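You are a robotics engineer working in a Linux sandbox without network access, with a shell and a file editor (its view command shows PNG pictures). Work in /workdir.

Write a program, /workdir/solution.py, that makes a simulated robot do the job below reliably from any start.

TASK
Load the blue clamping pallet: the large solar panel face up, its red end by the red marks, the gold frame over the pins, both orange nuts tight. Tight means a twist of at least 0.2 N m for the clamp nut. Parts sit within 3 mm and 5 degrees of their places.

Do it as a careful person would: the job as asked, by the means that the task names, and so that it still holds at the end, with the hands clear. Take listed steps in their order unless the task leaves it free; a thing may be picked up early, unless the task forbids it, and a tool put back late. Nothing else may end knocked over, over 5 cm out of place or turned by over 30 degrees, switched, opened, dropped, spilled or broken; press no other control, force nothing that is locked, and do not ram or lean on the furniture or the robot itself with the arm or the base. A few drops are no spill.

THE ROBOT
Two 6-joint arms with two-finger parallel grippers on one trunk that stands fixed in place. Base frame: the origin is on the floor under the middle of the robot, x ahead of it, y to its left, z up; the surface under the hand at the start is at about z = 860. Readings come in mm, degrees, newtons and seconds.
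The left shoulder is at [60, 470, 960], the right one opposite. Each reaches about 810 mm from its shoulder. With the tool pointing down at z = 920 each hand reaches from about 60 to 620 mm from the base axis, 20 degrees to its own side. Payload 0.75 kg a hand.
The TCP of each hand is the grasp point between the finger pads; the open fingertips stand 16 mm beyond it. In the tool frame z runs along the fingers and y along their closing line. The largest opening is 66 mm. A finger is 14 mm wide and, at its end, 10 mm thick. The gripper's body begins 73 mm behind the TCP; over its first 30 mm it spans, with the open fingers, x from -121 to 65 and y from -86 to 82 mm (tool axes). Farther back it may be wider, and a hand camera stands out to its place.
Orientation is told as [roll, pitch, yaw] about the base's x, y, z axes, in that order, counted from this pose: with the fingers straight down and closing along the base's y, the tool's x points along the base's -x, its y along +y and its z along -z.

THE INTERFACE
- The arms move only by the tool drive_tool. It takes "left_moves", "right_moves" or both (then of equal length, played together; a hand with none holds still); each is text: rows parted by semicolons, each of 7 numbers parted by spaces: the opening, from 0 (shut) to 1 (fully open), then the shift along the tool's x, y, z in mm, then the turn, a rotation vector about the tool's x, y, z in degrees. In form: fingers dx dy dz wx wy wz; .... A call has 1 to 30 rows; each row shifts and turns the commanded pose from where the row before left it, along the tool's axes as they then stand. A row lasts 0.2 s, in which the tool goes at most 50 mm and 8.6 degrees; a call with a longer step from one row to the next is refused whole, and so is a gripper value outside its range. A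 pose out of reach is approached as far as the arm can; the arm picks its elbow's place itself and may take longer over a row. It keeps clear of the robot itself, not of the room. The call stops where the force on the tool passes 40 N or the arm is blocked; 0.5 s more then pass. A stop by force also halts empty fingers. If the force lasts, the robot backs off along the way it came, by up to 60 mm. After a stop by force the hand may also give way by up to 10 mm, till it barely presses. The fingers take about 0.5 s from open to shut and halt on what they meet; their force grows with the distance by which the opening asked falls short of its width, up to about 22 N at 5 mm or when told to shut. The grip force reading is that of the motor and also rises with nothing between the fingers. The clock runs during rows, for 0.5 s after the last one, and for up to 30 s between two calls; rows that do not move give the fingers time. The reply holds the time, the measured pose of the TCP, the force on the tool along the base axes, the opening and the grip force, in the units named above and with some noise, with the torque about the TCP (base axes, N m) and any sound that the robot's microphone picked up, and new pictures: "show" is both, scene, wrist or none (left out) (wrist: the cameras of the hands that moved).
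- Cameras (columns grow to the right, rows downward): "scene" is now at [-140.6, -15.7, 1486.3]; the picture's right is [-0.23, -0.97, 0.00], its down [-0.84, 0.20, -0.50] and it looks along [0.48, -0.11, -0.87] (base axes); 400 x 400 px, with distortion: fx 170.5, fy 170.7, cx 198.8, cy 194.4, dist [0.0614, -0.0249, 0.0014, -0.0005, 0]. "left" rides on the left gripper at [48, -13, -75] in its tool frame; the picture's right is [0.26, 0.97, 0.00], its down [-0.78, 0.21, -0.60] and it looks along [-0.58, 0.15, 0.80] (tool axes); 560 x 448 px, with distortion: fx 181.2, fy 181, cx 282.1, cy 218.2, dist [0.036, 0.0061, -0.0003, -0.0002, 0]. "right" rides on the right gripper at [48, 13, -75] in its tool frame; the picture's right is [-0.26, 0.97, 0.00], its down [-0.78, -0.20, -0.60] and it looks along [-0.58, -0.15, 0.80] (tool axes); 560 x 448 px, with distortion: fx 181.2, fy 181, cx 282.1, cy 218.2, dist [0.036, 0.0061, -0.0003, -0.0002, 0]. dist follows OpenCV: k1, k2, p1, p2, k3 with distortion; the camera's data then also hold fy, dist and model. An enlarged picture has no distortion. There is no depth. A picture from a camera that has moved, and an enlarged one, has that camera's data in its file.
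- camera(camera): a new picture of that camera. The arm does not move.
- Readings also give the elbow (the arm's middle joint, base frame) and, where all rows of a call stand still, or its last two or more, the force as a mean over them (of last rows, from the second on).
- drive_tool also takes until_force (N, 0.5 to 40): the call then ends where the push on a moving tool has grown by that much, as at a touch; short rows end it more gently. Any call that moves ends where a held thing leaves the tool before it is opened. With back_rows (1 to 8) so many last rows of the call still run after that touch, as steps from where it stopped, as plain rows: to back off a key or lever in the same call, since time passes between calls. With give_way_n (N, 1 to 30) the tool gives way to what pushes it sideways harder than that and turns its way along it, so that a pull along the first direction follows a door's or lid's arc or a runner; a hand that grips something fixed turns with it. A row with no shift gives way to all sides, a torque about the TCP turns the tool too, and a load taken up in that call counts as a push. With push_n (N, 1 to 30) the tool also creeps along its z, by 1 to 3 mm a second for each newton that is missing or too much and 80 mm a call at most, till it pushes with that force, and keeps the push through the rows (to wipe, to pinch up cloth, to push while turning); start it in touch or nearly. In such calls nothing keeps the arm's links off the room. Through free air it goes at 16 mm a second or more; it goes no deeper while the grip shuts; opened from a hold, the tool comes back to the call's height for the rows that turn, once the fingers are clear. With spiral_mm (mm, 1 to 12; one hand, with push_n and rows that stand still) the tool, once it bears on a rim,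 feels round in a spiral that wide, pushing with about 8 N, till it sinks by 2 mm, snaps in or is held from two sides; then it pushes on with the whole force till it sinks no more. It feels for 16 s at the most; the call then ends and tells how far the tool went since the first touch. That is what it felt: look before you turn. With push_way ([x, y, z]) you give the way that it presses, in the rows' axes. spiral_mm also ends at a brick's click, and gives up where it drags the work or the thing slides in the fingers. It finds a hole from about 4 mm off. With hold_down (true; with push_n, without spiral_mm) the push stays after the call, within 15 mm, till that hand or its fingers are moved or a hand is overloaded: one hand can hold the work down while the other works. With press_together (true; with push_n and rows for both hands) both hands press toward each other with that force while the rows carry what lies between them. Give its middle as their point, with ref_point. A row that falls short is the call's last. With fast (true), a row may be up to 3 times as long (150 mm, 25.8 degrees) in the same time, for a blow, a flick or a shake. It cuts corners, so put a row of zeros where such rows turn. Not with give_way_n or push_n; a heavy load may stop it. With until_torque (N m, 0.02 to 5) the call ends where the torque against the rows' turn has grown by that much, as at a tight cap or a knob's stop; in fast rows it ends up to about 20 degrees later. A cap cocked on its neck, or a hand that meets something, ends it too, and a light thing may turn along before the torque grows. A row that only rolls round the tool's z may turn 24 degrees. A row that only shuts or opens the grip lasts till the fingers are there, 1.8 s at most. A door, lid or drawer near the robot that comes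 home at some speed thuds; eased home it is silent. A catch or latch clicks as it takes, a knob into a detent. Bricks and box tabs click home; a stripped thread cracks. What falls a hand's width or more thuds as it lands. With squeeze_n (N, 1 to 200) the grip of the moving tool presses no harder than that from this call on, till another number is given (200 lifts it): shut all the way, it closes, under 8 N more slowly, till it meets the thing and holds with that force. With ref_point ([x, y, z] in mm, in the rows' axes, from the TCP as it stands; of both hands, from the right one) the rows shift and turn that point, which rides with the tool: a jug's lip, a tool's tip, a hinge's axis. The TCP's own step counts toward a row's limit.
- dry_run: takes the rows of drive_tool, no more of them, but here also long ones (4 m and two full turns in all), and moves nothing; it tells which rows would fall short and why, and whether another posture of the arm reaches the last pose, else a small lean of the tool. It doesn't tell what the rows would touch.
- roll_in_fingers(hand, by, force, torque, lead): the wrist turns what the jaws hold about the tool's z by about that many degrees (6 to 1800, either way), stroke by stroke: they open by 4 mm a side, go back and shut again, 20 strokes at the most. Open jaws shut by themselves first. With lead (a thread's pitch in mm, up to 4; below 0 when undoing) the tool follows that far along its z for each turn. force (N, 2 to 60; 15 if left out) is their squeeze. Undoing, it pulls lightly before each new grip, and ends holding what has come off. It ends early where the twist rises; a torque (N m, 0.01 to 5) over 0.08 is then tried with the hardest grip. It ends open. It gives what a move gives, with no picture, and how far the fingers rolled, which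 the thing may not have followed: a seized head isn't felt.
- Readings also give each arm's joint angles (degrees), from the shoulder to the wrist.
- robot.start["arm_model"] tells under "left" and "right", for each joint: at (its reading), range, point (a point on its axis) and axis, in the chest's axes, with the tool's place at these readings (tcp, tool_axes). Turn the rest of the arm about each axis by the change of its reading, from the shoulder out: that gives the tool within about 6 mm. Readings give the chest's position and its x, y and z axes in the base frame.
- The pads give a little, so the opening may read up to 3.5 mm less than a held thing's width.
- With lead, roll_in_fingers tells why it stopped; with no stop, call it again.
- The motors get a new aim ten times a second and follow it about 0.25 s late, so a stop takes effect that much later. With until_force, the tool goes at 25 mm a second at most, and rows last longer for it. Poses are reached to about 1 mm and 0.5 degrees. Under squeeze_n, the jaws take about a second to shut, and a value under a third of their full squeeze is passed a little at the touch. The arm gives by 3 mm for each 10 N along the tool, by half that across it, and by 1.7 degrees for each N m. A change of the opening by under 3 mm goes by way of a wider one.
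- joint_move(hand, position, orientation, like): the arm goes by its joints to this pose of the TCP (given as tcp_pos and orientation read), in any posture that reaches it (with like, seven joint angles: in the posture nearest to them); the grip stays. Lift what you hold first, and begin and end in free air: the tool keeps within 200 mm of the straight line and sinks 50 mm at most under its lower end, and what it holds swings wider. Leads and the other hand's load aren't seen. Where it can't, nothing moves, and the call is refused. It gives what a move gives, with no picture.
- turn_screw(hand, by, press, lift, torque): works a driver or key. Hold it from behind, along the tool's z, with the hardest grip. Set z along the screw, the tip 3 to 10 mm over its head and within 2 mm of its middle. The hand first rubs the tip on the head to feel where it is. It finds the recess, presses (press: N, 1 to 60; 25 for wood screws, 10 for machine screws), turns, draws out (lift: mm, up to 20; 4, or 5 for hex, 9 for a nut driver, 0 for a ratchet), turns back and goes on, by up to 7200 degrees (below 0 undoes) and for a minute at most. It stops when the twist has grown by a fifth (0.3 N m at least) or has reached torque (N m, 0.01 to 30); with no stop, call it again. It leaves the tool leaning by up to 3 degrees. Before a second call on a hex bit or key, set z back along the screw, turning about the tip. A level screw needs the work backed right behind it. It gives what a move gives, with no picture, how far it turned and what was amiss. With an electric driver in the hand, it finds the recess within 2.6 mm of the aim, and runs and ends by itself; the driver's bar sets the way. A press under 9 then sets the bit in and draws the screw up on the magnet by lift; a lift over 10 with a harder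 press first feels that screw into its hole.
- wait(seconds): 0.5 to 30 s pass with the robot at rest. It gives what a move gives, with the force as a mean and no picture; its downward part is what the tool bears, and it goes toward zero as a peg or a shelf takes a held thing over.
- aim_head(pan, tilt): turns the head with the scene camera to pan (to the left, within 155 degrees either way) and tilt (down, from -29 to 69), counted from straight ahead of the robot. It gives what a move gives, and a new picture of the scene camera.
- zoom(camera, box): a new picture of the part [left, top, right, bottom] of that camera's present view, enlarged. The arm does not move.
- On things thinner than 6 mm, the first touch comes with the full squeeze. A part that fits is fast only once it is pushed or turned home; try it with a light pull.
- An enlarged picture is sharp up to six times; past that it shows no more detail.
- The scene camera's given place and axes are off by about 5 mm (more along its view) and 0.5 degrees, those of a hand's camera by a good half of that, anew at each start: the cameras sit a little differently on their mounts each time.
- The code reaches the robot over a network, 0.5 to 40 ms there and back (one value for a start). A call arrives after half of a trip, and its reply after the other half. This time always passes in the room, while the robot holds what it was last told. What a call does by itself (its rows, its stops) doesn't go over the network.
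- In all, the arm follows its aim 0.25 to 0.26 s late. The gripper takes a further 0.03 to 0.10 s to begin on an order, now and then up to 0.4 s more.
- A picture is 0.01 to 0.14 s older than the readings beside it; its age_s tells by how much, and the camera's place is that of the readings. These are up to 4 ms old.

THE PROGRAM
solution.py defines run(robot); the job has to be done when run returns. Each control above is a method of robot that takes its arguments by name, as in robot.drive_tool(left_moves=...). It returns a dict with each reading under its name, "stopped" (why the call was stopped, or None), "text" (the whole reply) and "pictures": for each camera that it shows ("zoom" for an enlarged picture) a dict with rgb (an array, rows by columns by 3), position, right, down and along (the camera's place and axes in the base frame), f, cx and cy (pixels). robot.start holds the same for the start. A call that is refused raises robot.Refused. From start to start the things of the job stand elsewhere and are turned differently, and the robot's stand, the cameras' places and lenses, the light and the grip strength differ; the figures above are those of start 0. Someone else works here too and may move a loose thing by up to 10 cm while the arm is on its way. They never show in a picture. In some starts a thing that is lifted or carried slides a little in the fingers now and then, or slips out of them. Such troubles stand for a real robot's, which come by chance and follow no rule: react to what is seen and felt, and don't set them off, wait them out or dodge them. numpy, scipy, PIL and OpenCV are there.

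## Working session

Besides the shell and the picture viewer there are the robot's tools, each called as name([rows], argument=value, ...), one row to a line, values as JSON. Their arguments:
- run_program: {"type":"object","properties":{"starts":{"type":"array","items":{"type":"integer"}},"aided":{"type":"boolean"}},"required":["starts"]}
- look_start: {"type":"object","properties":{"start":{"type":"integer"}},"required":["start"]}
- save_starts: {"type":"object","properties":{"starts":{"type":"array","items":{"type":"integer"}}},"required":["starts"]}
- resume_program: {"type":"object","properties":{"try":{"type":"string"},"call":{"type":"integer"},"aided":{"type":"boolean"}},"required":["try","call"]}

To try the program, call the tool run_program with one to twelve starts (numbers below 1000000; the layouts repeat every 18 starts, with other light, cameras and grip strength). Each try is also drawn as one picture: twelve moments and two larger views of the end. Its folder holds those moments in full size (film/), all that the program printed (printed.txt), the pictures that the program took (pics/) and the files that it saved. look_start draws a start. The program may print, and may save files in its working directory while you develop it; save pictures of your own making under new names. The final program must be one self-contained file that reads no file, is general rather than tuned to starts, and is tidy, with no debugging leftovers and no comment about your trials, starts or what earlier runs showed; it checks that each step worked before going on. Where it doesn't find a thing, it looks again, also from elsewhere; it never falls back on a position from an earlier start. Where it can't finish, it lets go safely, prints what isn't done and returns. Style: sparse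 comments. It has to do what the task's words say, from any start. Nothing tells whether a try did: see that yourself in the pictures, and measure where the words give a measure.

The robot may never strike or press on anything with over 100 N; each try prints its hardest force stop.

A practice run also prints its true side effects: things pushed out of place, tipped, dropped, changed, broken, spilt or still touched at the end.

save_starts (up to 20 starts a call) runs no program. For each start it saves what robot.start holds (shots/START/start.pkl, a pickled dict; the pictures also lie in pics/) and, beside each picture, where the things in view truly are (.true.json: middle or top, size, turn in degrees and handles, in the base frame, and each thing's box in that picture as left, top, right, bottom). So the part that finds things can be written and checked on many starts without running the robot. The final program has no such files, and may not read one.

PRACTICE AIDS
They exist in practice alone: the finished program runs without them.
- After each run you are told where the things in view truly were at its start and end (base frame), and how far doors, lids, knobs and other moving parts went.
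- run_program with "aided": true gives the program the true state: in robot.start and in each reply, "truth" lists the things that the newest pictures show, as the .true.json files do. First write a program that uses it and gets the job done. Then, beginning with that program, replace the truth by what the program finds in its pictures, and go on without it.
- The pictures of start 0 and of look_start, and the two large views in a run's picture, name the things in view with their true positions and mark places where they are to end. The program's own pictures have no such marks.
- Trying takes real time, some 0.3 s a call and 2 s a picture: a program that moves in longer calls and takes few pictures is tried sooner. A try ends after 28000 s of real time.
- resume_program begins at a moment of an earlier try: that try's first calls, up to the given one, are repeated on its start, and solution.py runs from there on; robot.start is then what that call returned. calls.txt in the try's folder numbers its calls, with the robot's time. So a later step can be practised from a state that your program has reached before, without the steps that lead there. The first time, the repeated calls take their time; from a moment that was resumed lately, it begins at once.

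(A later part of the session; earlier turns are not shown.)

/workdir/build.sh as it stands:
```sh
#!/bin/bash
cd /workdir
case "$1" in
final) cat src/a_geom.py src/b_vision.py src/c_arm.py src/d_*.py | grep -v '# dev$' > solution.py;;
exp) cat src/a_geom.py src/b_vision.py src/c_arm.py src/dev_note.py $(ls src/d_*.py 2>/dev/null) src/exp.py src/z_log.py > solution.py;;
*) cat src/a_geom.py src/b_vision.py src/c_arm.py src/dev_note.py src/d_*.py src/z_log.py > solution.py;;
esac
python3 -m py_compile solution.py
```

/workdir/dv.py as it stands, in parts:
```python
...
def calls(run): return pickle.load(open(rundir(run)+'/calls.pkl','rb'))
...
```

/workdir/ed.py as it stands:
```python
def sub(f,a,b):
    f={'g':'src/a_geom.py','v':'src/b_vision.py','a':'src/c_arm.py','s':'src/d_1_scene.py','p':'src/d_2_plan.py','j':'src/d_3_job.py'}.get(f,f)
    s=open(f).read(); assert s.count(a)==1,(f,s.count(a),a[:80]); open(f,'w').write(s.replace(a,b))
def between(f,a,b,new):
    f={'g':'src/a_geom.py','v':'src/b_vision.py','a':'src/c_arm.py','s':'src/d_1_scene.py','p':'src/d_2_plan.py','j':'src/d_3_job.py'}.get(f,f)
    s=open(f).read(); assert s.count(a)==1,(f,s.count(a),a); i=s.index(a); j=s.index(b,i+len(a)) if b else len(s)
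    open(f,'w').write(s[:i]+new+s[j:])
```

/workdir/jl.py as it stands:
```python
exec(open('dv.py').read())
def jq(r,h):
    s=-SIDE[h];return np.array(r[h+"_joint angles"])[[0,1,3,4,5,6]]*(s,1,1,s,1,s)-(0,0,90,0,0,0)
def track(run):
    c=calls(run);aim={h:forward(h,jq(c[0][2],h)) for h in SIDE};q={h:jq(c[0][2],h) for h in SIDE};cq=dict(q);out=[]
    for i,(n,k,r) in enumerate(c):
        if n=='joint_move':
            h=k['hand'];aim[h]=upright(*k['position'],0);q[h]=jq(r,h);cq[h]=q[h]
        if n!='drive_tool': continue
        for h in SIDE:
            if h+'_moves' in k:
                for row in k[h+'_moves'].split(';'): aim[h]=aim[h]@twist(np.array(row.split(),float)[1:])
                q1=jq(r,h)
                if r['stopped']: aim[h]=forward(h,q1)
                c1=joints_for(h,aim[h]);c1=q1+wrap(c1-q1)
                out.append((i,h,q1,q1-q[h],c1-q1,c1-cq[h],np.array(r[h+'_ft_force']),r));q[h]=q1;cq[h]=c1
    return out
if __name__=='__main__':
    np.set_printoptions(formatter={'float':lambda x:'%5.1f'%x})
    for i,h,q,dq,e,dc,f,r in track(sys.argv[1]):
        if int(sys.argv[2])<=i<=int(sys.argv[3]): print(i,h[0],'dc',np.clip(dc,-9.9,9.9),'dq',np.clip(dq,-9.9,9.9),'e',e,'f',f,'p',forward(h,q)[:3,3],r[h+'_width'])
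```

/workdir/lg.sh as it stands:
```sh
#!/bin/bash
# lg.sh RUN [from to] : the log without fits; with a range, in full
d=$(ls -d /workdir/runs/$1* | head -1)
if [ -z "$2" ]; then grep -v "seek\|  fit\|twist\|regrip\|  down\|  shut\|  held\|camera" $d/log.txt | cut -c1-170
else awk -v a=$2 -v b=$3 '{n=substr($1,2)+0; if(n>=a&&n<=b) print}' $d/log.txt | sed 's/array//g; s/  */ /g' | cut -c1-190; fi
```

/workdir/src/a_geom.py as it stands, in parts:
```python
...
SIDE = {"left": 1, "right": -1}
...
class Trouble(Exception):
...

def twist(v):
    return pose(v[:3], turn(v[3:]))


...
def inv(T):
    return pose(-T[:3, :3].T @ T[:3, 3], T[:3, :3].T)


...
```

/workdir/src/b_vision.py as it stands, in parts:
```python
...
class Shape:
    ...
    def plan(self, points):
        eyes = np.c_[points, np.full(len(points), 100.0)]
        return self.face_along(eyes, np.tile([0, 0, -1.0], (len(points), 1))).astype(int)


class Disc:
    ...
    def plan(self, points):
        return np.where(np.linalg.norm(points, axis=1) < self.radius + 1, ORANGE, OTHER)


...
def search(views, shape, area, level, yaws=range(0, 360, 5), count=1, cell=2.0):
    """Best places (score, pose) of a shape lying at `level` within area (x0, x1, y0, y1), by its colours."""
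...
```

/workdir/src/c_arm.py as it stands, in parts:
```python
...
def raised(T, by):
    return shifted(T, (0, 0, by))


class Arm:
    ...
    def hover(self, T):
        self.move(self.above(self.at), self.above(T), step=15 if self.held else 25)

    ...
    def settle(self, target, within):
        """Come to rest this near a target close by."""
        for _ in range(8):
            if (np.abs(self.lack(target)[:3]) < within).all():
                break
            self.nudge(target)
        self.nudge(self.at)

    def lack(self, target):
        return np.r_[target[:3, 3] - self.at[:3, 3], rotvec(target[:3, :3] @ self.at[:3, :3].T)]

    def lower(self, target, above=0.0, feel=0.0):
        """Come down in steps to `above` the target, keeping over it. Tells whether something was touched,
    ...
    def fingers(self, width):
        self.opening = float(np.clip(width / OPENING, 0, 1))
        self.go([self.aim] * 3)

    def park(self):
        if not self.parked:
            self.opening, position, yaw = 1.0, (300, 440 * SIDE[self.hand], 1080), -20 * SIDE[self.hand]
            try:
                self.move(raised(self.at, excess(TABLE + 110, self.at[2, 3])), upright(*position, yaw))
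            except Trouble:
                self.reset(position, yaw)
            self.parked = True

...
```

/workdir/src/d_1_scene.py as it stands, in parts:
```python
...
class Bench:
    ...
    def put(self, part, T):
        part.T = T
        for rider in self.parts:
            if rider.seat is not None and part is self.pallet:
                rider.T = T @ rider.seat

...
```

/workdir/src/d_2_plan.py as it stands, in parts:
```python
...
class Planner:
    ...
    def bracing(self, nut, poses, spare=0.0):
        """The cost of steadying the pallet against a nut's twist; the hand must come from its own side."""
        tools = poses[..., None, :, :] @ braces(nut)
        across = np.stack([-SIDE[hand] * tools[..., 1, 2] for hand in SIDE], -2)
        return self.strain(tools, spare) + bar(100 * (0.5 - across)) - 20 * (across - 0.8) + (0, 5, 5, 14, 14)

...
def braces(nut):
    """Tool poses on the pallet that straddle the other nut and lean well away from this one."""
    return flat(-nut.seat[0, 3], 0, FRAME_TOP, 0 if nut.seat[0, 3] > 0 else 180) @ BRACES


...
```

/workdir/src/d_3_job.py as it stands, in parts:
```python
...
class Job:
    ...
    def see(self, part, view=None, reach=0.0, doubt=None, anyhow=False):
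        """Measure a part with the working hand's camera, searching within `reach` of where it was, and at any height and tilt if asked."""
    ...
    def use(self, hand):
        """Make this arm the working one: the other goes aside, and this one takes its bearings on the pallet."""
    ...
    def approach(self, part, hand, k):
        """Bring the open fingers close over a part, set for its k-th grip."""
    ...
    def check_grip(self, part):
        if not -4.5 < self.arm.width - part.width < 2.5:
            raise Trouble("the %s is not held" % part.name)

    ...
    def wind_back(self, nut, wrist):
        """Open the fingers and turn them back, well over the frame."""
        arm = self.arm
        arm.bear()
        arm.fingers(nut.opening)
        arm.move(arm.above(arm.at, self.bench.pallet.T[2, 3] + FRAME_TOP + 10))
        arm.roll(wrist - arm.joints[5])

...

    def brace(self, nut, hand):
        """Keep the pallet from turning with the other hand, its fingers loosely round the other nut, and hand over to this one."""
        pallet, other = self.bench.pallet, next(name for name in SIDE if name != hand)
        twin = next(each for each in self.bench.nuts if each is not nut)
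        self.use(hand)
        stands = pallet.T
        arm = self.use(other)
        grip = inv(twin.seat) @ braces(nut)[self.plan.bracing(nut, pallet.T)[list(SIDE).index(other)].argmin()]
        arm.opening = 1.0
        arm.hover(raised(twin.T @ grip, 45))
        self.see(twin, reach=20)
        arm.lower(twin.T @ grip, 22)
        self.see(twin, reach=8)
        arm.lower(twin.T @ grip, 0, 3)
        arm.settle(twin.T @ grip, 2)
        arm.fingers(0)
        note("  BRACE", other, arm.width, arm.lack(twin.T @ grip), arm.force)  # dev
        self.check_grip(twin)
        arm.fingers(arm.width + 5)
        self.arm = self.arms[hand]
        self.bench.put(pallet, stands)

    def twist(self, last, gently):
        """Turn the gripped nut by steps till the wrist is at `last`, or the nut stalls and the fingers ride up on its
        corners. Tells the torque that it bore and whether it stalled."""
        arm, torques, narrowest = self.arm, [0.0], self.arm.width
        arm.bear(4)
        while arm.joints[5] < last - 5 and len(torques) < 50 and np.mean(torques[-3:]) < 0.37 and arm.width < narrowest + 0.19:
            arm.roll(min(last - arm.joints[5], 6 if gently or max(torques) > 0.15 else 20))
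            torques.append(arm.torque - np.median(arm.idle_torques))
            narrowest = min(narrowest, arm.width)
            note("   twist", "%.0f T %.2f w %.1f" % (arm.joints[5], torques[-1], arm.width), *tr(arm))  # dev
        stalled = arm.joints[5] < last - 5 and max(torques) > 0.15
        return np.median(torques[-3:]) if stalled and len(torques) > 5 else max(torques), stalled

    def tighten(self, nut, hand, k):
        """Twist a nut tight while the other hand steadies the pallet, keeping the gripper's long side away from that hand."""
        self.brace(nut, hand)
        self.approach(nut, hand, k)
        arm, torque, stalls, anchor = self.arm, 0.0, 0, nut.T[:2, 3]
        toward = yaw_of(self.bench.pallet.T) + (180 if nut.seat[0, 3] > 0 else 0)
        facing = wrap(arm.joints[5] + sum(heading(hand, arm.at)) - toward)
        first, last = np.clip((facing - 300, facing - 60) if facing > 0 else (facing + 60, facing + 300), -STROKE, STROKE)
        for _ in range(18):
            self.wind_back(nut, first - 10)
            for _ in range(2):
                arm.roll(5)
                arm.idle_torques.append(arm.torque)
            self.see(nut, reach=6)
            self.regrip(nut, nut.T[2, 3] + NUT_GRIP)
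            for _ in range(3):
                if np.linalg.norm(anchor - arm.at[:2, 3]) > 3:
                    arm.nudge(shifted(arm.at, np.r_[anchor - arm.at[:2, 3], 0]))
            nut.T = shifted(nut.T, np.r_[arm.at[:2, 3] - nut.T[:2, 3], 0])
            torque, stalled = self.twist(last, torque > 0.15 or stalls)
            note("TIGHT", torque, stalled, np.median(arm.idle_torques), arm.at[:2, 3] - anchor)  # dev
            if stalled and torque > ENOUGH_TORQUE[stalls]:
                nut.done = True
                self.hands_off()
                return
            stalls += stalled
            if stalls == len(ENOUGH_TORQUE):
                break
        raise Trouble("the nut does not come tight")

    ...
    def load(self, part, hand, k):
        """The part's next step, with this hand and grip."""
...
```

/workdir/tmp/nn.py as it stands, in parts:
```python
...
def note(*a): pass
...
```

```bash
cd /workdir && ./lg.sh 044_start68 690 870 | grep -v "twist\|regrip"; python3 jl.py 044_start68 822 856 | cut -c1-200
```

```text
#691 fit nut 136 143 0.99 [314.65 -24.94 29.98 -0. 0.08 0.13] [0.09 0.15 0.34 0.2 0.2 0.2 ]
#695 stopped right stopped in row 3 (right hand): the arm was blocked (hand on the other arm); the commanded pose is now the measured one [294.99 -15.23 923.68] [ -3.7 -11.5 -2.3]
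#695 TROUBLE the right arm was stopped: stopped in row 3 (right hand): the arm was blocked (hand on the other arm); the commanded pose is now the measured one
#708 seek pallet [(0.34, ([323., 28., 0., 90.])), (0.03, ([323., 72., 0., -90.])), (0.02, ([323., -16., 0., 90.]))]
#708 fit pallet 136 554 0.92 [325.38 28.43 -0.51 89.66 -0.08 0.17] [0.27 0.68 0.87 0.32 0.44 0.33]
#708 seek board [(0.92, ([ 329., -198., 0., -80.])), (0.4, ([ 323., -148., 0., -85.])), (0.34, ([ 337., -248., 0., -80.]))]
#708 fit board 136 449 0.94 [ 327.41 -196.84 1.39 -82.02 -1.41 0.21] [0.35 0.59 0.9 0.24 0.28 0.2 ]
#710 seek pallet [(0.65, ([316.38, 41.43, -0.51, 89.66]))]
#710 fit pallet 137 725 0.95 [315.62 40.54 0.18 89.14 -0.46 0.25] [0.15 0.12 0.24 0.19 0.2 0.08]
#711 fit pallet 138 745 0.98 [315.11 39.28 -0.18 89.13 -0.16 0.13] [0.1 0.08 0.16 0.12 0.13 0.05]
#711 USE right [ 0.02 -0.7 0.65 2.68 0.95 -0.7 ] [0.32 0.4 0.66 0.14 0.34 0.48] [315.04 39.41 -0.09 89.13 -0.14 0.11]
#714 seek pallet [(0.6, ([330.04, 40.41, -0.09, 89.13]))]
#714 fit pallet 139 668 0.88 [329.86 41.59 0.1 89.23 -0.39 0.23] [0.14 0.15 0.22 0.23 0.21 0.1 ]
#715 fit pallet 140 645 0.9 [330.2 43.51 0.33 89.37 -0.31 0.36] [0.09 0.08 0.14 0.11 0.12 0.06]
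#715 USE left [ 0.02 -0.21 0.64 2.73 0.32 1.14] [0.36 0.21 0.31 0.12 0.17 0.5 ] [330.06 43.71 0.13 89.38 -0.28 0.32]
#717 seek nut [(0.76, ([326.58, 111.27, 29.04, 0. ]))]
#717 fit nut 141 132 0.92 [327.26 101.27 26.59 0. 0.28 0.27] [0.08 0.35 0.19 0.19 0.19 0.2 ]
#722 seek nut [(0.72, ([327.26, 103.27, 26.59, 0. ]))]
#722 fit nut 142 141 0.98 [327.35 102.76 28.03 -0. 0.34 0.28] [0.32 0.08 0.13 0.17 0.18 0.2 ]
#729 BRACE left 23.5 [-0.86 -0.04 1.59 -0.05 0.29 -0.31] [-2.1 2.9 -0.7]
#730 TAKE nut right 21 [ 0. 0. 5. -0. -0. -150.]
#732 seek nut [(0.93, ([313.04, -18.93, 29.27, 0. ]))]
#732 fit nut 143 144 1.0 [313.37 -20.37 30.07 89.13 -0.15 0.11] [0.2 0.12 0.48 0.2 0.2 0.2 ]
#741 fit nut 144 144 1.0 [314.31 -20.89 30.3 89.13 -0.14 0.11] [0.19 0.09 0.44 0.2 0.2 0.2 ]
#748 fit nut 145 141 0.98 [314.07 -20.86 30.21 89.13 -0.14 0.11] [0.18 0.09 0.36 0.2 0.2 0.2 ]
#755 seek nut [(0.89, ([314.07, -20.86, 30.21, 0. ]))]
#755 fit nut 146 141 0.98 [314.54 -21.2 29.78 0. 0.11 0.15] [0.16 0.07 0.35 0.2 0.2 0.2 ]
#766 TIGHT 0.08 False 0.05 [0.95 0.43]
#773 seek nut [(0.86, ([313.2 , -20.56, 29.78, 0. ]))]
#773 fit nut 147 137 0.95 [315.4 -19.42 29.18 -0. 0.11 0.15] [0.16 0.08 0.29 0.2 0.2 0.2 ]
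#791 TIGHT 0.32 False 0.04 [1.05 2. ]
#798 seek nut [(0.92, ([313.73, -17.62, 29.18, 0. ]))]
#798 fit nut 148 141 0.98 [315.45 -17.55 29.31 -0. 0.11 0.15] [0.17 0.08 0.31 0.2 0.2 0.2 ]
#832 TIGHT 0.35 False 0.03 [-1.14 2.96]
#839 seek nut [(0.95, ([312.48, -17.38, 29.31, 0. ]))]
#839 fit nut 149 136 0.94 [313.26 -17.64 29.62 -0. 0.11 0.15] [0.16 0.07 0.29 0.2 0.2 0.2 ]
#865 TIGHT 0.34 False 0.03 [0.28 3.62]
822 r dc [  0.0   0.0   0.0   0.0  -0.0   6.0] dq [ -0.1   0.0   0.0  -0.1  -0.1   6.3] e [ -1.2   0.3   0.5  -0.5   0.5   3.3] f [  0.9   3.2   4.4] p [324.8 -17.6 907.7] 23.4
823 r dc [  0.0   0.0   0.0  -0.0   0.0   6.0] dq [  0.0   0.0   0.0   0.1   0.1   5.8] e [ -1.2   0.3   0.5  -0.6   0.4   3.5] f [  0.3  -1.2   3.4] p [324.3 -17.7 907.7] 23.4
824 r dc [  0.0   0.0   0.0   0.0   0.0   6.0] dq [  0.0   0.0   0.0   0.0  -0.1   6.0] e [ -1.2   0.3   0.5  -0.6   0.5   3.5] f [  0.0  -1.4   2.7] p [324.5 -17.4 907.7] 23.4
825 r dc [ -0.0   0.0   0.0   0.0   0.0   6.0] dq [  0.1   0.0   0.0   0.0   0.0   6.1] e [ -1.3   0.3   0.5  -0.6   0.5   3.4] f [  1.5   3.3   3.8] p [323.7 -16.9 907.7] 23.4
826 r dc [  0.0   0.0   0.0  -0.0  -0.0   6.0] dq [  0.0   0.0   0.0   0.0   0.0   5.7] e [ -1.3   0.3   0.5  -0.6   0.5   3.7] f [ -1.0  -0.5   1.1] p [323.7 -16.9 907.7] 23.4
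827 r dc [  0.0   0.0   0.0   0.0   0.0   6.0] dq [  0.0   0.0   0.0  -0.1   0.0   6.4] e [ -1.3   0.3   0.5  -0.5   0.5   3.3] f [ -0.9  -3.2   1.3] p [324.0 -17.1 907.7] 23.4
828 r dc [  0.0   0.0  -0.0  -0.0   0.0   6.0] dq [  0.0   0.0   0.1   0.1   0.0   5.4] e [ -1.3   0.3   0.4  -0.6   0.5   3.9] f [  1.6   2.8   4.8] p [323.5 -17.3 907.1] 23.4
829 r dc [  0.0   0.0   0.0   0.0   0.0   6.0] dq [  0.0   0.0   0.0   0.0   0.0   6.1] e [ -1.3   0.3   0.4  -0.6   0.5   3.8] f [  3.4   3.6   4.3] p [323.5 -17.3 907.1] 23.4
830 r dc [  0.0   0.0   0.0  -0.0   0.0   6.0] dq [  0.0   0.0   0.0  -0.1  -0.1   6.2] e [ -1.3   0.3   0.4  -0.5   0.6   3.6] f [ -1.6  -1.9   0.5] p [324.0 -17.2 907.2] 23.4
831 r dc [  0.0   0.0   0.0   0.0   0.0   6.0] dq [  0.0   0.0   0.0   0.0   0.0   5.9] e [ -1.3   0.3   0.4  -0.5   0.6   3.7] f [ -2.9  -4.0  -0.4] p [324.0 -17.2 907.2] 23.4
832 r dc [  0.0   0.0   0.0   0.0  -0.0   6.0] dq [  0.0   0.0   0.0   0.0   0.1   6.5] e [ -1.3   0.3   0.4  -0.5   0.5   3.2] f [  0.9   0.2   1.4] p [323.8 -17.5 907.2] 23.4
833 r dc [  0.0  -0.3  -0.2   0.1  -0.1  -1.1] dq [  0.0   0.0   0.0   0.0   0.0   0.1] e [ -1.3   0.0   0.2  -0.4   0.3   2.0] f [ -2.6  -3.4  -0.3] p [323.8 -17.5 907.2] 23.4
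834 r dc [  0.0   0.0   0.0   0.0   0.0   0.0] dq [  0.0   0.0   0.0   0.0   0.0   0.0] e [ -1.3   0.0   0.2  -0.4   0.3   2.0] f [ -2.4  -4.5  -2.0] p [323.8 -17.5 907.2] 37.5
835 r dc [  0.0  -1.2  -1.0  -0.0   1.1   0.1] dq [  0.0   0.0  -0.7   0.1   1.0   0.0] e [ -1.3  -1.1  -0.1  -0.5   0.4   2.1] f [ -3.0  -4.5  -5.6] p [323.4 -17.6 910.7] 37.5
836 r dc [  0.0  -0.0   0.0  -0.0  -0.0  -9.9] dq [  0.0  -0.1  -0.1   0.0   0.1  -9.9] e [ -1.3  -1.0   0.0  -0.5   0.3   1.2] f [ -0.8  -2.4  -4.1] p [323.5 -17.4 912.1] 37.5
837 r dc [  0.0   0.0   0.0   0.0   0.0   5.0] dq [  0.0   0.0   0.0   0.1   0.0   4.1] e [ -1.3  -1.0   0.0  -0.6   0.3   2.1] f [ -1.7  -2.8  -4.6] p [323.2 -17.3 912.1] 37.5
838 r dc [  0.0   0.0  -0.0   0.0  -0.0   5.0] dq [  0.0   0.0  -0.1   0.0  -0.1   4.7] e [ -1.3  -1.0   0.1  -0.6   0.4   2.4] f [ -0.8  -0.6  -2.9] p [323.6 -16.6 912.7] 37.5
840 r dc [  0.3   3.0  -1.5  -0.8   1.6   0.3] dq [  0.2   1.0  -1.2  -1.0   1.3   0.9] e [ -1.2   1.0  -0.2  -0.4   0.7   1.8] f [ -8.6 -15.6   0.1] p [325.0 -17.3 909.8] 37.5
841 r dc [ -0.1  -0.9   0.3  -0.0  -0.2   0.1] dq [  0.0   0.1  -0.3  -0.1   0.4   0.1] e [ -1.3  -0.1   0.5  -0.3   0.1   1.9] f [ -4.4  -9.4  -1.7] p [325.2 -17.6 910.4] 37.5
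842 r dc [  0.0   0.0   0.0   0.0   0.0   0.0] dq [  0.0   0.0   0.0   0.1  -0.1   0.0] e [ -1.3  -0.1   0.5  -0.4   0.2   1.9] f [  2.7   5.2   4.7] p [325.1 -17.2 910.4] 23.5
843 r dc [ -0.3  -1.5   1.2  -0.0  -0.5  -0.2] dq [  0.0  -0.5   0.9   0.0  -0.9  -0.1] e [ -1.5  -1.1   0.8  -0.5   0.6   1.8] f [  9.5  18.4   3.5] p [324.8 -17.5 910.4] 23.5
844 r dc [  0.2   1.3  -0.1   0.1  -0.9   0.2] dq [  0.0  -0.1   0.3   0.0  -0.3   0.0] e [ -1.3   0.3   0.4  -0.4  -0.0   2.1] f [ -0.3  -0.9   5.3] p [324.7 -17.7 909.7] 23.5
845 r dc [  0.0   0.0   0.0   0.0   0.0   6.0] dq [  0.0   0.0   0.0   0.0  -0.3   4.5] e [ -1.3   0.3   0.4  -0.4   0.3   3.6] f [  4.7   6.9   5.4] p [325.2 -16.8 909.8] 23.5
846 r dc [ -0.0   0.0   0.0  -0.0  -0.0   6.0] dq [ -0.1   0.0   0.0   0.0   0.1   6.3] e [ -1.2   0.3   0.4  -0.4   0.2   3.3] f [ -1.1  -0.5   2.4] p [325.8 -17.6 909.8] 23.5
847 r dc [  0.0   0.0   0.0   0.0   0.0   6.0] dq [  0.0   0.0  -0.1   0.0   0.1   6.1] e [ -1.2   0.3   0.5  -0.4   0.1   3.2] f [ -7.8 -14.5   0.0] p [325.9 -17.5 910.3] 23.5
848 r dc [  0.0   0.0   0.0  -0.0  -0.0   6.0] dq [  0.0   0.0   0.0  -0.1  -0.2   5.7] e [ -1.2   0.3   0.5  -0.3   0.3   3.5] f [  4.5   5.9   6.8] p [326.5 -17.0 910.3] 23.5
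849 r dc [  0.0   0.0   0.0   0.0   0.0   6.0] dq [  0.0   0.0   0.0   0.0   0.0   5.8] e [ -1.2   0.3   0.5  -0.3   0.3   3.7] f [  2.4   4.2   4.6] p [326.5 -17.0 910.3] 23.5
850 r dc [  0.0   0.0   0.0  -0.0  -0.0   6.0] dq [  0.0   0.0   0.0   0.1   0.1   6.6] e [ -1.2   0.3   0.5  -0.4   0.2   3.1] f [  0.2  -0.7   3.3] p [326.1 -17.2 910.3] 23.5
851 r dc [  0.0   0.0  -0.0   0.0   0.0   6.0] dq [  0.1   0.0   0.0   0.0   0.0   6.1] e [ -1.3   0.3   0.5  -0.4   0.2   3.0] f [ -2.0  -4.5   0.2] p [325.3 -16.7 910.3] 23.5
852 r dc [  0.0   0.0   0.0  -0.0  -0.0   6.0] dq [  0.0   0.0   0.0   0.1  -0.1   5.7] e [ -1.3   0.3   0.5  -0.5   0.3   3.3] f [  2.9   3.1   5.5] p [325.1 -16.3 910.3] 23.5
853 r dc [  0.0   0.0   0.0  -0.0   0.0   6.0] dq [  0.0   0.0   0.0  -0.2   0.0   6.5] e [ -1.3   0.3   0.5  -0.3   0.3   2.8] f [  1.1  -0.9   3.4] p [325.7 -16.6 910.3] 23.5
854 r dc [  0.0   0.0   0.0   0.0  -0.0   6.0] dq [  0.0   0.0   0.1   0.1   0.0   5.1] e [ -1.3   0.3   0.4  -0.4   0.3   3.7] f [  5.2   8.2   8.7] p [325.2 -16.8 909.8] 23.5
855 r dc [  0.0   0.0   0.0  -0.0   0.0   6.0] dq [  0.0   0.0   0.0   0.0   0.0   6.4] e [ -1.3   0.3   0.4  -0.4   0.3   3.3] f [ -3.5  -7.5  -0.1] p [325.2 -16.8 909.8] 23.5
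856 r dc [  0.0   0.0   0.0   0.0  -0.0   6.0] dq [  0.0   0.0  -0.1   0.0   0.2   6.5] e [ -1.3   0.3   0.5  -0.4   0.1   2.8] f [ -1.8  -3.2   2.5] p [325.1 -17.0 910.3] 23.5
```

```bash
cd /workdir && ls runs/044_start68 runs/044_start68/film; cat runs/044_start68/calls.txt | sed -n '825,835p' | cut -c1-200; python3 - <<'E'
import pickle,glob,numpy as np
c=pickle.load(open('/workdir/runs/044_start68/calls.pkl','rb'))
for i in (0,44,828,829,832,852):
    print(i,[ (x['name'],x.get('centre'),x.get('yaw'),x.get('tilt'),x.get('foot_top_z'),x.get('size')) for x in c[i][2]['truth']])
print(c[830][2]['right_joint angles'],c[830][2]['right_orientation'],c[830][2]['right_elbow'])
E
```

```text
runs/044_start68:
calls.pkl
calls.txt
film
film.png
log.txt
pics
printed.txt
solution.py
views.pkl

runs/044_start68/film:
00_0s.png
01_46s.png
02_86s.png
03_134s.png
04_188s.png
05_280s.png
06_387s.png
07_562s.png
08_657s.png
09_800s.png
10_935s.png
11_1100s.png
825 872.5 s drive_tool
826 873.2 s drive_tool
827 874.0 s drive_tool
828 874.7 s drive_tool
829 875.4 s drive_tool
830 876.1 s drive_tool
831 876.9 s drive_tool
832 877.6 s drive_tool
833 878.3 s drive_tool
834 879.6 s drive_tool
835 880.3 s drive_tool
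0 [('clamping pallet', [389.0, 36.0, 878.0], 106.0, 0, [860.0, 896.0], [156.0, 85.0, 36.0]), ('large solar panel', [399.0, -192.0, 864.0], -99.0, 5, [860.0, 869.0], [80.0, 50.0, 3.0]), ('clamp frame', [356.0, 230.0, 864.0], -130.0, 0, [860.0, 868.0], [148.0, 56.0, 8.0]), ('clamp nut', [454.0, 384.0, 867.0], 73.0, 0, [860.0, 874.0], [25.0, 25.0, 14.0]), ('clamp nut', [466.0, 239.0, 867.0], -75.0, 0, [860.0, 874.0], [25.0, 25.0, 14.0]), ('ribbed parts board', [325.0, -190.0, 867.0], -83.0, 0, [860.0, 874.0], [150.0, 100.0, 14.0]), ('emergency stop button', [575.0, -30.0, 939.0], None, None, None, None), ('wiping sponge', [550.0, -122.0, 871.0], None, None, None, None), ('main switch', [575.0, 35.0, 923.0], None, None, None, None), ('ink pad', [553.0, -200.0, 865.0], -90.0, 0, [860.0, 870.0], [64.0, 46.0, 11.0]), ('belt switch', [575.0, 255.0, 924.0], None, None, None, None), ('rubber stamp', [555.0, -262.0, 890.0], -2.0, 0, [860.0, 920.0], [40.0, 26.0, 60.0]), ('clamp switch', [575.0, 145.0, 924.0], None, None, None, None), ('stopper switch', [575.0, 200.0, 924.0], None, None, None, None)]
44 [('clamping pallet', [389.0, 36.0, 878.0], 106.0, 0, [860.0, 896.0], [156.0, 85.0, 36.0]), ('large solar panel', [399.0, -192.0, 865.0], -97.0, 5, [860.0, 869.0], [80.0, 50.0, 3.0]), ('clamp frame', [356.0, 230.0, 864.0], -130.0, 0, [860.0, 868.0], [148.0, 56.0, 8.0]), ('clamp nut', [454.0, 384.0, 867.0], 73.0, 0, [860.0, 874.0], [25.0, 25.0, 14.0]), ('clamp nut', [466.0, 239.0, 867.0], -75.0, 0, [860.0, 874.0], [25.0, 25.0, 14.0]), ('ribbed parts board', [330.0, -191.0, 867.0], -82.0, 0, [860.0, 874.0], [150.0, 100.0, 14.0]), ('ink pad', [553.0, -200.0, 865.0], -90.0, 0, [860.0, 870.0], [64.0, 46.0, 11.0]), ('wiping sponge', [550.0, -122.0, 871.0], None, None, None, None), ('rubber stamp',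 [555.0, -262.0, 890.0], -2.0, 0, [860.0, 920.0], [40.0, 26.0, 60.0]), ('emergency stop button', [575.0, -30.0, 939.0], None, None, None, None), ('pass bin', [680.0, -215.0, 877.0], -90.0, 0, [860.0, 895.0], [110.0, 80.0, 35.0]), ('main switch', [575.0, 35.0, 923.0], None, None, None, None), ('antistatic brush', [692.0, -122.0, 869.0], 10.0, 90, [860.0, 878.0], [120.0, 18.0, 24.0]), ('belt switch', [575.0, 255.0, 924.0], None, None, None, None), ('reject bin', [775.0, -215.0, 877.0], -90.0, 0, [860.0, 895.0], [110.0, 80.0, 35.0]), ('clamp switch', [575.0, 145.0, 924.0], None, None, None, None)]
828 [('clamping pallet', [373.0, -60.0, 878.0], -38.0, 0, [860.0, 896.0], [156.0, 85.0, 36.0]), ('large solar panel', [373.0, -60.0, 879.0], -38.0, 0, [878.0, 881.0], [80.0, 50.0, 3.0]), ('clamp frame', [373.0, -60.0, 885.0], -38.0, 0, [881.0, 889.0], [148.0, 56.0, 8.0]), ('clamp nut', [325.0, -23.0, 896.0], 158.0, 0, [889.0, 903.0], [25.0, 25.0, 14.0]), ('clamp nut', [421.0, -98.0, 896.0], -19.0, 0, [889.0, 903.0], [25.0, 25.0, 14.0]), ('ribbed parts board', [329.0, -192.0, 867.0], -82.0, 0, [860.0, 874.0], [150.0, 100.0, 14.0]), ('clamp switch', [575.0, 145.0, 924.0], None, None, None, None), ('main switch', [575.0, 35.0, 923.0], None, None, None, None), ('wiping sponge', [550.0, -122.0, 871.0], None, None, None, None), ('emergency stop button', [575.0, -30.0, 939.0], None, None, None, None), ('stopper switch', [575.0, 200.0, 924.0], None, None, None, None), ('belt switch', [575.0, 255.0, 924.0], None, None, None, None), ('ink pad', [553.0, -200.0, 865.0], -90.0, 0, [860.0, 870.0], [64.0, 46.0, 11.0]), ('rubber stamp', [555.0, -262.0, 890.0], -2.0, 0, [860.0, 920.0], [40.0, 26.0, 60.0]), ('antistatic brush', [692.0, -122.0, 869.0], 10.0, 90, [860.0, 878.0], [120.0, 18.0, 24.0]),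 ('pass bin', [680.0, -215.0, 877.0], -90.0, 0, [860.0, 895.0], [110.0, 80.0, 35.0])]
829 [('clamping pallet', [369.0, -65.0, 878.0], -44.0, 0, [860.0, 896.0], [156.0, 85.0, 36.0]), ('large solar panel', [369.0, -64.0, 879.0], -43.0, 0, [878.0, 881.0], [80.0, 50.0, 3.0]), ('clamp frame', [369.0, -65.0, 885.0], -44.0, 0, [881.0, 889.0], [148.0, 56.0, 8.0]), ('clamp nut', [325.0, -22.0, 896.0], 152.0, 0, [889.0, 903.0], [25.0, 25.0, 14.0]), ('clamp nut', [413.0, -107.0, 896.0], -25.0, 0, [889.0, 903.0], [25.0, 25.0, 14.0]), ('ribbed parts board', [324.0, -197.0, 867.0], -80.0, 0, [860.0, 874.0], [150.0, 100.0, 14.0]), ('clamp switch', [575.0, 145.0, 924.0], None, None, None, None), ('main switch', [575.0, 35.0, 923.0], None, None, None, None), ('wiping sponge', [550.0, -122.0, 871.0], None, None, None, None), ('emergency stop button', [575.0, -30.0, 939.0], None, None, None, None), ('stopper switch', [575.0, 200.0, 924.0], None, None, None, None), ('belt switch', [575.0, 255.0, 924.0], None, None, None, None), ('ink pad', [553.0, -200.0, 865.0], -90.0, 0, [860.0, 870.0], [64.0, 46.0, 11.0]), ('rubber stamp', [555.0, -262.0, 890.0], -2.0, 0, [860.0, 920.0], [40.0, 26.0, 60.0]), ('antistatic brush', [692.0, -122.0, 869.0], 10.0, 90, [860.0, 878.0], [120.0, 18.0, 24.0]), ('pass bin', [680.0, -215.0, 877.0], -90.0, 0, [860.0, 895.0], [110.0, 80.0, 35.0])]
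832 [('clamping pallet', [354.0, -76.0, 878.0], -61.0, 0, [860.0, 896.0], [156.0, 85.0, 36.0]), ('large solar panel', [354.0, -76.0, 879.0], -61.0, 0, [878.0, 881.0], [80.0, 50.0, 3.0]), ('clamp frame', [354.0, -76.0, 885.0], -61.0, 0, [881.0, 889.0], [148.0, 56.0, 8.0]), ('clamp nut', [325.0, -23.0, 896.0], 134.0, 0, [889.0, 903.0], [25.0, 25.0, 14.0]), ('clamp nut', [384.0, -130.0, 896.0], -42.0, 0, [889.0, 903.0], [25.0, 25.0, 14.0]), ('ribbed parts board', [309.0, -208.0, 867.0], -70.0, 0, [860.0, 874.0], [150.0, 100.0, 14.0]), ('clamp switch', [575.0, 145.0, 924.0], None, None, None, None), ('main switch', [575.0, 35.0, 923.0], None, None, None, None), ('wiping sponge', [550.0, -122.0, 871.0], None, None, None, None), ('emergency stop button', [575.0, -30.0, 939.0], None, None, None, None), ('stopper switch', [575.0, 200.0, 924.0], None, None, None, None), ('belt switch', [575.0, 255.0, 924.0], None, None, None, None), ('ink pad', [553.0, -200.0, 865.0], -90.0, 0, [860.0, 870.0], [64.0, 46.0, 11.0]), ('rubber stamp', [555.0, -262.0, 890.0], -2.0, 0, [860.0, 920.0], [40.0, 26.0, 60.0]), ('antistatic brush', [692.0, -122.0, 869.0], 10.0, 90, [860.0, 878.0], [120.0, 18.0, 24.0]), ('pass bin', [680.0, -215.0, 877.0], -90.0, 0, [860.0, 895.0], [110.0, 80.0, 35.0])]
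852 [('clamping pallet', [311.0, -80.0, 878.0], -104.0, 0, [860.0, 896.0], [156.0, 85.0, 36.0]), ('large solar panel', [311.0, -80.0, 879.0], -104.0, 0, [878.0, 881.0], [80.0, 50.0, 3.0]), ('clamp frame', [311.0, -80.0, 885.0], -104.0, 0, [881.0, 889.0], [148.0, 56.0, 8.0]), ('clamp nut', [326.0, -21.0, 896.0], 90.0, 0, [889.0, 903.0], [25.0, 25.0, 14.0]), ('clamp nut', [296.0, -140.0, 896.0], -85.0, 0, [889.0, 903.0], [25.0, 25.0, 14.0]), ('ribbed parts board', [265.0, -226.0, 867.0], -42.0, 0, [860.0, 874.0], [150.0, 100.0, 14.0]), ('clamp switch', [575.0, 145.0, 924.0], None, None, None, None), ('main switch', [575.0, 35.0, 923.0], None, None, None, None), ('wiping sponge', [550.0, -122.0, 871.0], None, None, None, None), ('emergency stop button', [575.0, -30.0, 939.0], None, None, None, None), ('stopper switch', [575.0, 200.0, 924.0], None, None, None, None), ('belt switch', [575.0, 255.0, 924.0], None, None, None, None), ('ink pad', [553.0, -200.0, 865.0], -90.0, 0, [860.0, 870.0], [64.0, 46.0, 11.0]), ('rubber stamp', [555.0, -262.0, 890.0], -2.0, 0, [860.0, 920.0], [40.0, 26.0, 60.0]), ('antistatic brush', [692.0, -122.0, 869.0], 10.0, 90, [860.0, 878.0], [120.0, 18.0, 24.0]), ('pass bin', [680.0, -215.0, 877.0], -90.0, 0, [860.0, 895.0], [110.0, 80.0, 35.0])]
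[60.5, 35.4, 0.0, 66.7, -2.0, 75.6, 142.7] [2.9, 0.6, -81.8] [168.2, -276.4, 1168.2]
```

```bash
cd /workdir && cat > tmp/tp.py <<'E'
import glob,re,sys
for d in sorted(glob.glob('runs/%s*'%sys.argv[1])):
    cur=[]
    for l in open(d+'/log.txt'):
        m=re.search(r'twist (-?\d+) T (-?[\d.]+) w ([\d.]+)',l)
        if m: cur.append((int(m[1]),float(m[2])))
        if 'TIGHT' in l:
            hi=[a for a,t in cur if t>0.15]
            if hi: print(d[9:],'span',cur[-1][0]-hi[0],' '.join('%d'%(100*t) for a,t in cur if a>=hi[0]-20),'|',l.split('TIGHT')[1].split('[')[0])
            cur=[]
E
python3 tmp/tp.py 043 | cut -c1-170
```

```text
start54 span 24 7 17 23 33 33 28 |  0.33 True 0.05 
start54 span 54 12 17 16 12 18 19 22 27 33 36 34 |  0.34 True 0.05 
start55 span 0 25 |  0.25 True 0.05 
start55 span 18 30 36 39 32 |  0.39 True 0.05 
start55 span 65 7 23 26 25 28 26 27 28 32 35 39 37 37 |  0.37 True 0.03 
start56 span 66 10 17 17 18 21 22 24 21 27 34 28 21 22 |  0.22 True 0.03 
start56 span 24 19 31 34 34 32 |  0.34 True 0.04 
start56 span 115 19 21 18 20 23 22 20 14 11 10 10 16 13 11 11 10 11 11 11 12 |  0.23 False 0.05 
start56 span 17 12 15 14 23 19 23 43 |  0.23 True 0.05 
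start56 span 23 24 13 16 37 35 |  0.35 True 0.05 
start57 span 90 11 16 25 19 27 23 27 33 27 27 19 23 28 32 33 37 32 |  0.33 True 0.05 
start57 span 107 31 33 31 31 35 34 32 30 22 17 30 40 34 35 38 33 34 37 33 |  0.4 False 0.05 
start57 span 36 31 32 34 35 37 35 40 |  0.37 True 0.04 
start58 span 12 8 32 39 45 |  0.39 True 0.02 
start58 span 36 12 18 19 25 28 21 30 28 |  0.3 False 0.05 
start58 span 30 5 26 32 30 31 34 31 |  0.31 True 0.04 
start58 span 18 18 37 38 33 |  0.38 True 0.04 
start59 span 0 35 |  0.35 True 0.05 
start59 span 47 12 16 17 24 21 22 30 41 39 36 |  0.39 True 0.04 
start60 span 54 15 18 20 22 20 25 27 28 28 30 27 |  0.28 True 0.02 
start60 span 0 32 |  0.32 True 0.0 
start60 span 54 14 18 17 21 17 19 21 15 21 21 17 |  0.21 True 0.05 
start60 span 0 0 -2 -6 5 6 26 |  0.26 True 0.01 
start60 span 11 2 18 35 26 |  0.35 True 0.02 
start61 span 24 8 23 18 24 26 25 |  0.26 False 0.01 
start61 span 30 26 36 35 31 37 32 |  0.32 True 0.0 
start61 span 103 18 20 21 19 20 21 21 22 25 20 23 27 24 23 28 24 23 25 |  0.28 False 0.05 
start61 span 54 31 32 27 31 28 32 31 28 30 34 |  0.3 True 0.03 
start61 span 18 32 39 37 40 |  0.4 True 0.03 
start62 span 12 9 32 39 43 |  0.39 True 0.05 
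start62 span 47 18 17 21 22 23 30 32 40 46 |  0.4 True 0.02 
start64 span 48 6 23 26 13 9 21 27 31 40 28 |  0.31 True 0.05 
start64 span 24 21 14 28 43 32 |  0.32 True 0.05 
start64 span 18 15 25 27 35 28 |  0.29 True 0.04 
start64 span 0 23 |  0.23 True 0.04 
start64 span 12 26 17 11 |  0.26 True 0.04 
start64 span 22 23 28 24 37 56 |  0.37 True 0.04 
start65 span 12 14 28 35 35 |  0.35 True 0.03 
start65 span 41 9 16 15 16 22 27 32 34 41 |  0.34 True 0.03 
start69 span 0 10 17 |  0.17 False 0.04 
start69 span 53 17 20 24 12 26 21 28 27 27 22 |  0.27 True 0.04 
start69 span 12 28 39 51 |  0.51 True 0.02 
start69 span 7 18 17 |  0.18 True 0.05 
start69 span 143 19 19 21 23 24 22 24 23 28 18 24 27 28 30 22 27 26 27 26 11 28 30 27 28 28 |  0.3 False 0.05 
start69 span 42 28 32 31 35 35 32 40 43 |  0.4 True 0.05 
```

```bash
cd /workdir && python3 - <<'E'
from ed import *
between('j',"    def brace(self, nut, hand):","    def twist(",'''    def brace(self, nut, hand):
        """Keep the pallet from turning with the other hand, its fingers round the other nut. Tells that arm."""
        pallet, other = self.bench.pallet, next(name for name in SIDE if name != hand)
        twin = next(each for each in self.bench.nuts if each is not nut)
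        self.use(hand)
        stands = pallet.T
        arm = self.use(other)
        grip = inv(twin.seat) @ braces(nut)[self.plan.bracing(nut, pallet.T)[list(SIDE).index(other)].argmin()]
        arm.opening = 1.0
        arm.hover(raised(twin.T @ grip, 45))
        self.see(twin, reach=20)
        arm.lower(twin.T @ grip, 22)
        self.see(twin, reach=8)
        arm.lower(twin.T @ grip, 0, 3)
        arm.settle(twin.T @ grip, 2)
        note("  BRACE", other, arm.lack(twin.T @ grip), arm.force)  # dev
        self.straddle(arm, twin)
        self.arm = self.arms[hand]
        self.bench.put(pallet, stands)
        return arm

    def straddle(self, arm, nut):
        """Feel that a nut is between the fingers, then give it a little play, so that the arms do not strain against each other."""
        arm.fingers(0)
        note("  straddle", arm.width)  # dev
        if not arm.holds(nut):
            raise Trouble("the pallet is not held")
        arm.fingers(arm.width + 5)

''')
sub('j','''        if not -4.5 < self.arm.width - part.width < 2.5:
            raise''','''        if not self.arm.holds(part):
            raise''')
sub('a','''    def park(self):''','''    def holds(self, part):
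        return -4.5 < self.width - part.width < 2.5

    def park(self):''')
sub('j','''            narrowest = min(narrowest, arm.width)
''','''            narrowest = min(narrowest, arm.width)
            last = min(last, arm.joints[5] + 70) if torques[-1] > 0.15 else last
''')
sub('j','''        self.brace(nut, hand)
        self.approach(nut, hand, k)
''','''        holder = self.brace(nut, hand)
        self.approach(nut, hand, k)
''')
sub('j','''        for _ in range(18):
            self.wind_back(nut, first - 10)
''','''        for stroke in range(20):
            self.wind_back(nut, first - 10)
            if stroke:
                self.straddle(holder, nut)
''')
E
python3 - <<'E'
import pickle,glob,numpy as np
for run in ('044_start76',):
    c=pickle.load(open(glob.glob('/workdir/runs/%s*/calls.pkl'%run)[0],'rb'));last=None
    for i,(n,k,r) in enumerate(c):
        for x in r.get('truth',[]):
            if 'ribbed' in x['name']:
                p=np.r_[x['centre'],x['yaw']]
                if last is None or np.abs(p-last).max()>1.5: print(run,i,n,r.get('clock'),p);last=p
E
./lg.sh 044_start76 | grep -v "run \|off\|nut at" | head -40
```

```text
044_start76 0 start 0.0 [ 504. -215.  867.  -88.]
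044_start76 50 drive_tool 57.4 [ 503. -217.  867.  -88.]
044_start76 702 drive_tool 741.5 [ 502. -219.  867.  -87.]
044_start76 706 drive_tool 744.5 [ 502. -221.  867.  -86.]
044_start76 724 drive_tool 760.1 [ 498. -231.  867.  -88.]
044_start76 725 drive_tool 761.0 [ 494. -240.  867.  -89.]
044_start76 726 drive_tool 761.8 [ 487. -250.  867.  -89.]
044_start76 727 drive_tool 762.5 [ 482. -259.  867.  -90.]
044_start76 728 drive_tool 763.2 [ 474. -269.  867.  -88.]
044_start76 729 drive_tool 763.9 [ 467. -278.  867.  -86.]
044_start76 730 drive_tool 764.6 [ 461. -286.  867.  -84.]
044_start76 731 drive_tool 765.3 [ 455. -294.  867.  -80.]
044_start76 732 drive_tool 766.0 [ 450. -301.  867.  -75.]
044_start76 733 drive_tool 766.8 [ 447. -306.  867.  -70.]
044_start76 734 drive_tool 767.5 [ 443. -310.  867.  -64.]
044_start76 735 drive_tool 768.3 [ 437. -315.  867.  -59.]
044_start76 736 drive_tool 769.0 [ 432. -319.  867.  -53.]
044_start76 737 drive_tool 769.7 [ 428. -322.  867.  -49.]
044_start76 738 drive_tool 770.4 [ 425. -325.  867.  -44.]
044_start76 739 drive_tool 771.2 [ 424. -326.  867.  -42.]
#20 front 398.0
#26 USE right [-0.01 -0.06 -0.13  0.63  1.18 -3.08] [0.31 0.45 0.85 0.18 0.47 0.44] [ 546.94    0.24   -0.58 -124.06   -0.03    0.14]
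#30 TAKE panel right 297 [ 16.     0.     3.5   46.59  -0.   173.87]
#53   stands 0.0
#82   SEATED panel [-0.96 -0.44  0.52 -0.19 -0.13  0.03]
#82 PLAN frame [1318.65 2241.03  151.2 ]
#82 SHIFT pallet right 18 [ 547.1    -0.38 -124.18] [453.    40.52 -94.18]
#82 TAKE pallet right 18 [ 35.     0.    15.5   46.59  -0.   173.87]
#107 PLAN frame [1776.79   96.87]
#107 SHIFT frame left 21 [580.66 165.85 178.79] [493.   180.52 178.79]
#114 USE left [ 0.01  0.38 -0.35  1.62 -2.35  1.91] [0.31 0.44 0.76 0.18 0.41 0.43] [470.65  40.79  -0.   -93.32   0.2    0.17]
#114 TAKE frame left 21 [  0.     0.     3.89  31.26  -0.   177.27]
#143 PLAN frame [ 117.01 1165.8 ]
#143 SHIFT pallet left 1 [470.65  40.79 -93.32] [453.    60.52 -93.32]
#143 TAKE pallet left 1 [-35.     0.    13.22   0.   -10.     0.  ]
#168 TAKE frame left 14 [  0.     0.     2.72   0.   -10.     0.  ]
#211   SEATED frame [ 0.5  -0.44  0.39  2.21  0.03 -0.01]
#211 PLAN nut [1135.16 1659.42     inf]
#211 SHIFT pallet left 0 [455.27  57.94 -94.04] [453.   140.52 -94.04]
#211 TAKE pallet left 0 [-35.   0.  12.   0.   0.   0.]
#237 TAKE nut left 0 [0. 0. 5. 0. 0. 0.]
#380 TAKE nut left 0 [0. 0. 5. 0. 0. 0.]
#528 USE right [-0.01 -0.07 -0.04  0.71  1.21 -2.62] [0.32 0.42 0.78 0.15 0.4  0.34] [ 434.83  133.01    0.35 -101.      0.05    0.08]
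#539   BRACE right 23.8 [ 0.7  -0.44 -0.93 -0.02 -0.2  -0.08] [0.6 1.9 0.1]
#540 TAKE nut left 21 [   0.    0.    5.   -0.   -0. -150.]
#566 TIGHT 0.02 False 0.05 [2.74 0.01]
#592 TIGHT 0.33 True 0.05 [2.09 0.26]
#600 PLAN nut [62.28]
#600 SHIFT pallet left 2 [ 451.77  135.05 -100.08] [453.   -39.48 -85.08]
#603 USE left [ 0.04 -0.15  0.33  1.81 -2.02  2.18] [0.33 0.3  0.49 0.12 0.26 0.35] [ 451.2   138.26    0.02 -104.89   -0.34    1.22]
#603 TAKE pallet left 2 [-35.     0.    14.39   0.   -20.     0.  ]
#631 USE right [-0.01 -0.05 -0.1   0.72  1.16 -2.61] [0.32 0.4  0.71 0.14 0.35 0.34] [437.18 -43.07  -0.14 -84.78   0.04   0.01]
#635 USE left [ 0.05 -0.    0.1   1.71 -1.75  2.18] [0.34 0.25 0.45 0.11 0.23 0.32] [453.91 -39.45   0.21 -84.22  -0.36   0.3 ]
#650   BRACE left 23.8 [-1.09  0.34  0.44 -0.21  0.21  0.42] [ 3.1 -5.3  0.7]
#651 TAKE nut right 9 [ 0.  0.  5.  0.  0. 90.]
#678 TIGHT 0.1 False 0.05 [0.46 0.61]
#708 TIGHT 0.26 False 0.05 [0.89 1.02]
#746 TIGHT 0.32 False 0.03 [0.89 3.62]
#777 TIGHT 0.18 True 0.03 [0.3  0.45]
#790 TIGHT 0.21 True 0.03 [0.62 3.69]
```

```bash
cd /workdir && ./lg.sh 044_start76 635 652; grep -h front runs/043*/log.txt runs/044*/log.txt | cut -d' ' -f2- | sort | uniq -c; grep front runs/04[34]_start{58,76}/log.txt 2>/dev/null; ./lg.sh 044_start67 | grep -B12 -A12 "#828" | cut -c1-150
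```

```text
#635 fit pallet 119 593 0.97 [454.15 -39.6 0.52 -84.19 -0.41 0.35] [0.14 0.15 0.18 0.16 0.18 0.1 ]
#635 USE left [ 0.05 -0. 0.1 1.71 -1.75 2.18] [0.34 0.25 0.45 0.11 0.23 0.32] [453.91 -39.45 0.21 -84.22 -0.36 0.3 ]
#637 seek nut [(0.72, ([445.55, 25.8 , 29.1 , 0. ]))]
#637 fit nut 120 104 0.72 [447.38 20.78 27.69 -0. -0.35 -0.32] [0.11 0.41 0.21 0.19 0.19 0.2 ]
#645 seek nut [(0.69, ([451.38, 20.78, 27.69, 0. ]))]
#645 fit nut 121 120 0.83 [449.61 19.91 28.91 -0. -0.39 -0.28] [0.34 0.08 0.12 0.18 0.18 0.2 ]
#650 BRACE left 23.8 [-1.09 0.34 0.44 -0.21 0.21 0.42] [ 3.1 -5.3 0.7]
#651 TAKE nut right 9 [ 0. 0. 5. 0. 0. 90.]
      1 front 228.0
      2 front 229.0
      3 front 233.0
      2 front 236.0
      3 front 237.0
      1 front 244.0
      1 front 275.0
      1 front 282.0
      1 front 283.0
      1 front 289.0
      1 front 325.0
      1 front 328.0
      1 front 332.0
      1 front 333.0
      1 front 335.0
      1 front 338.0
      1 front 384.0
      1 front 398.0
runs/043_start58/log.txt:#20 front 384.0
runs/044_start76/log.txt:#20 front 398.0
#563 USE left [ 0.05  0.31 -0.49 -1.82 -2.15  3.43] [0.33 0.33 0.5  0.12 0.24 0.37] [358.47  61.26   0.32  34.87   0.07   0.13]
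#563 TAKE pallet left 0 [-35.   0.  12.   0.   0.   0.]
#591 USE right [ 0.   -0.03 -0.02  0.81 -1.09 -0.59] [0.32 0.35 0.63 0.15 0.32 0.47] [347.07  79.25   0.03  82.1   -0.22  -0.37]
#609   BRACE right 23.6 [ 0.15 -1.02  0.2   0.09 -0.04 -0.3 ] [-0.6 -2.2  0.3]
#610 TAKE nut left 9 [ 0.  0.  5.  0.  0. 90.]
#650 TIGHT 0.33 False 0.05 [-1.44 -1.57]
#688 TIGHT 0.37 False 0.02 [-0.49 -1.95]
#727 TIGHT 0.38 False 0.01 [-0.58 -2.28]
#763 TIGHT 0.39 False 0.01 [-1.79 -1.89]
#795 TIGHT 0.2 True 0.01 [-2.01 -1.64]
#818 TIGHT 0.34 True 0.01 [ 2.18 -0.38]
#826 SHIFT pallet right 1 [351.42  70.58  81.92] [372.   -29.89 -23.08]
#828 TROUBLE the pallet is not where it was
#836 SHIFT pallet left 0 [368.72 186.47 -99.44] [372.   -29.89 -39.44]
#839 USE left [ 0.06  0.04 -0.13 -1.92 -2.17  3.46] [0.34 0.21 0.31 0.12 0.19 0.38] [373.17 193.46   0.41 -98.8    0.13  -0.31]
#839 TAKE pallet left 0 [-35.   0.  12.   0.   0.   0.]
The pallet is loaded and both nuts are tight.
```

```bash
cd /workdir && ./build.sh
```

```text
(no output)
```

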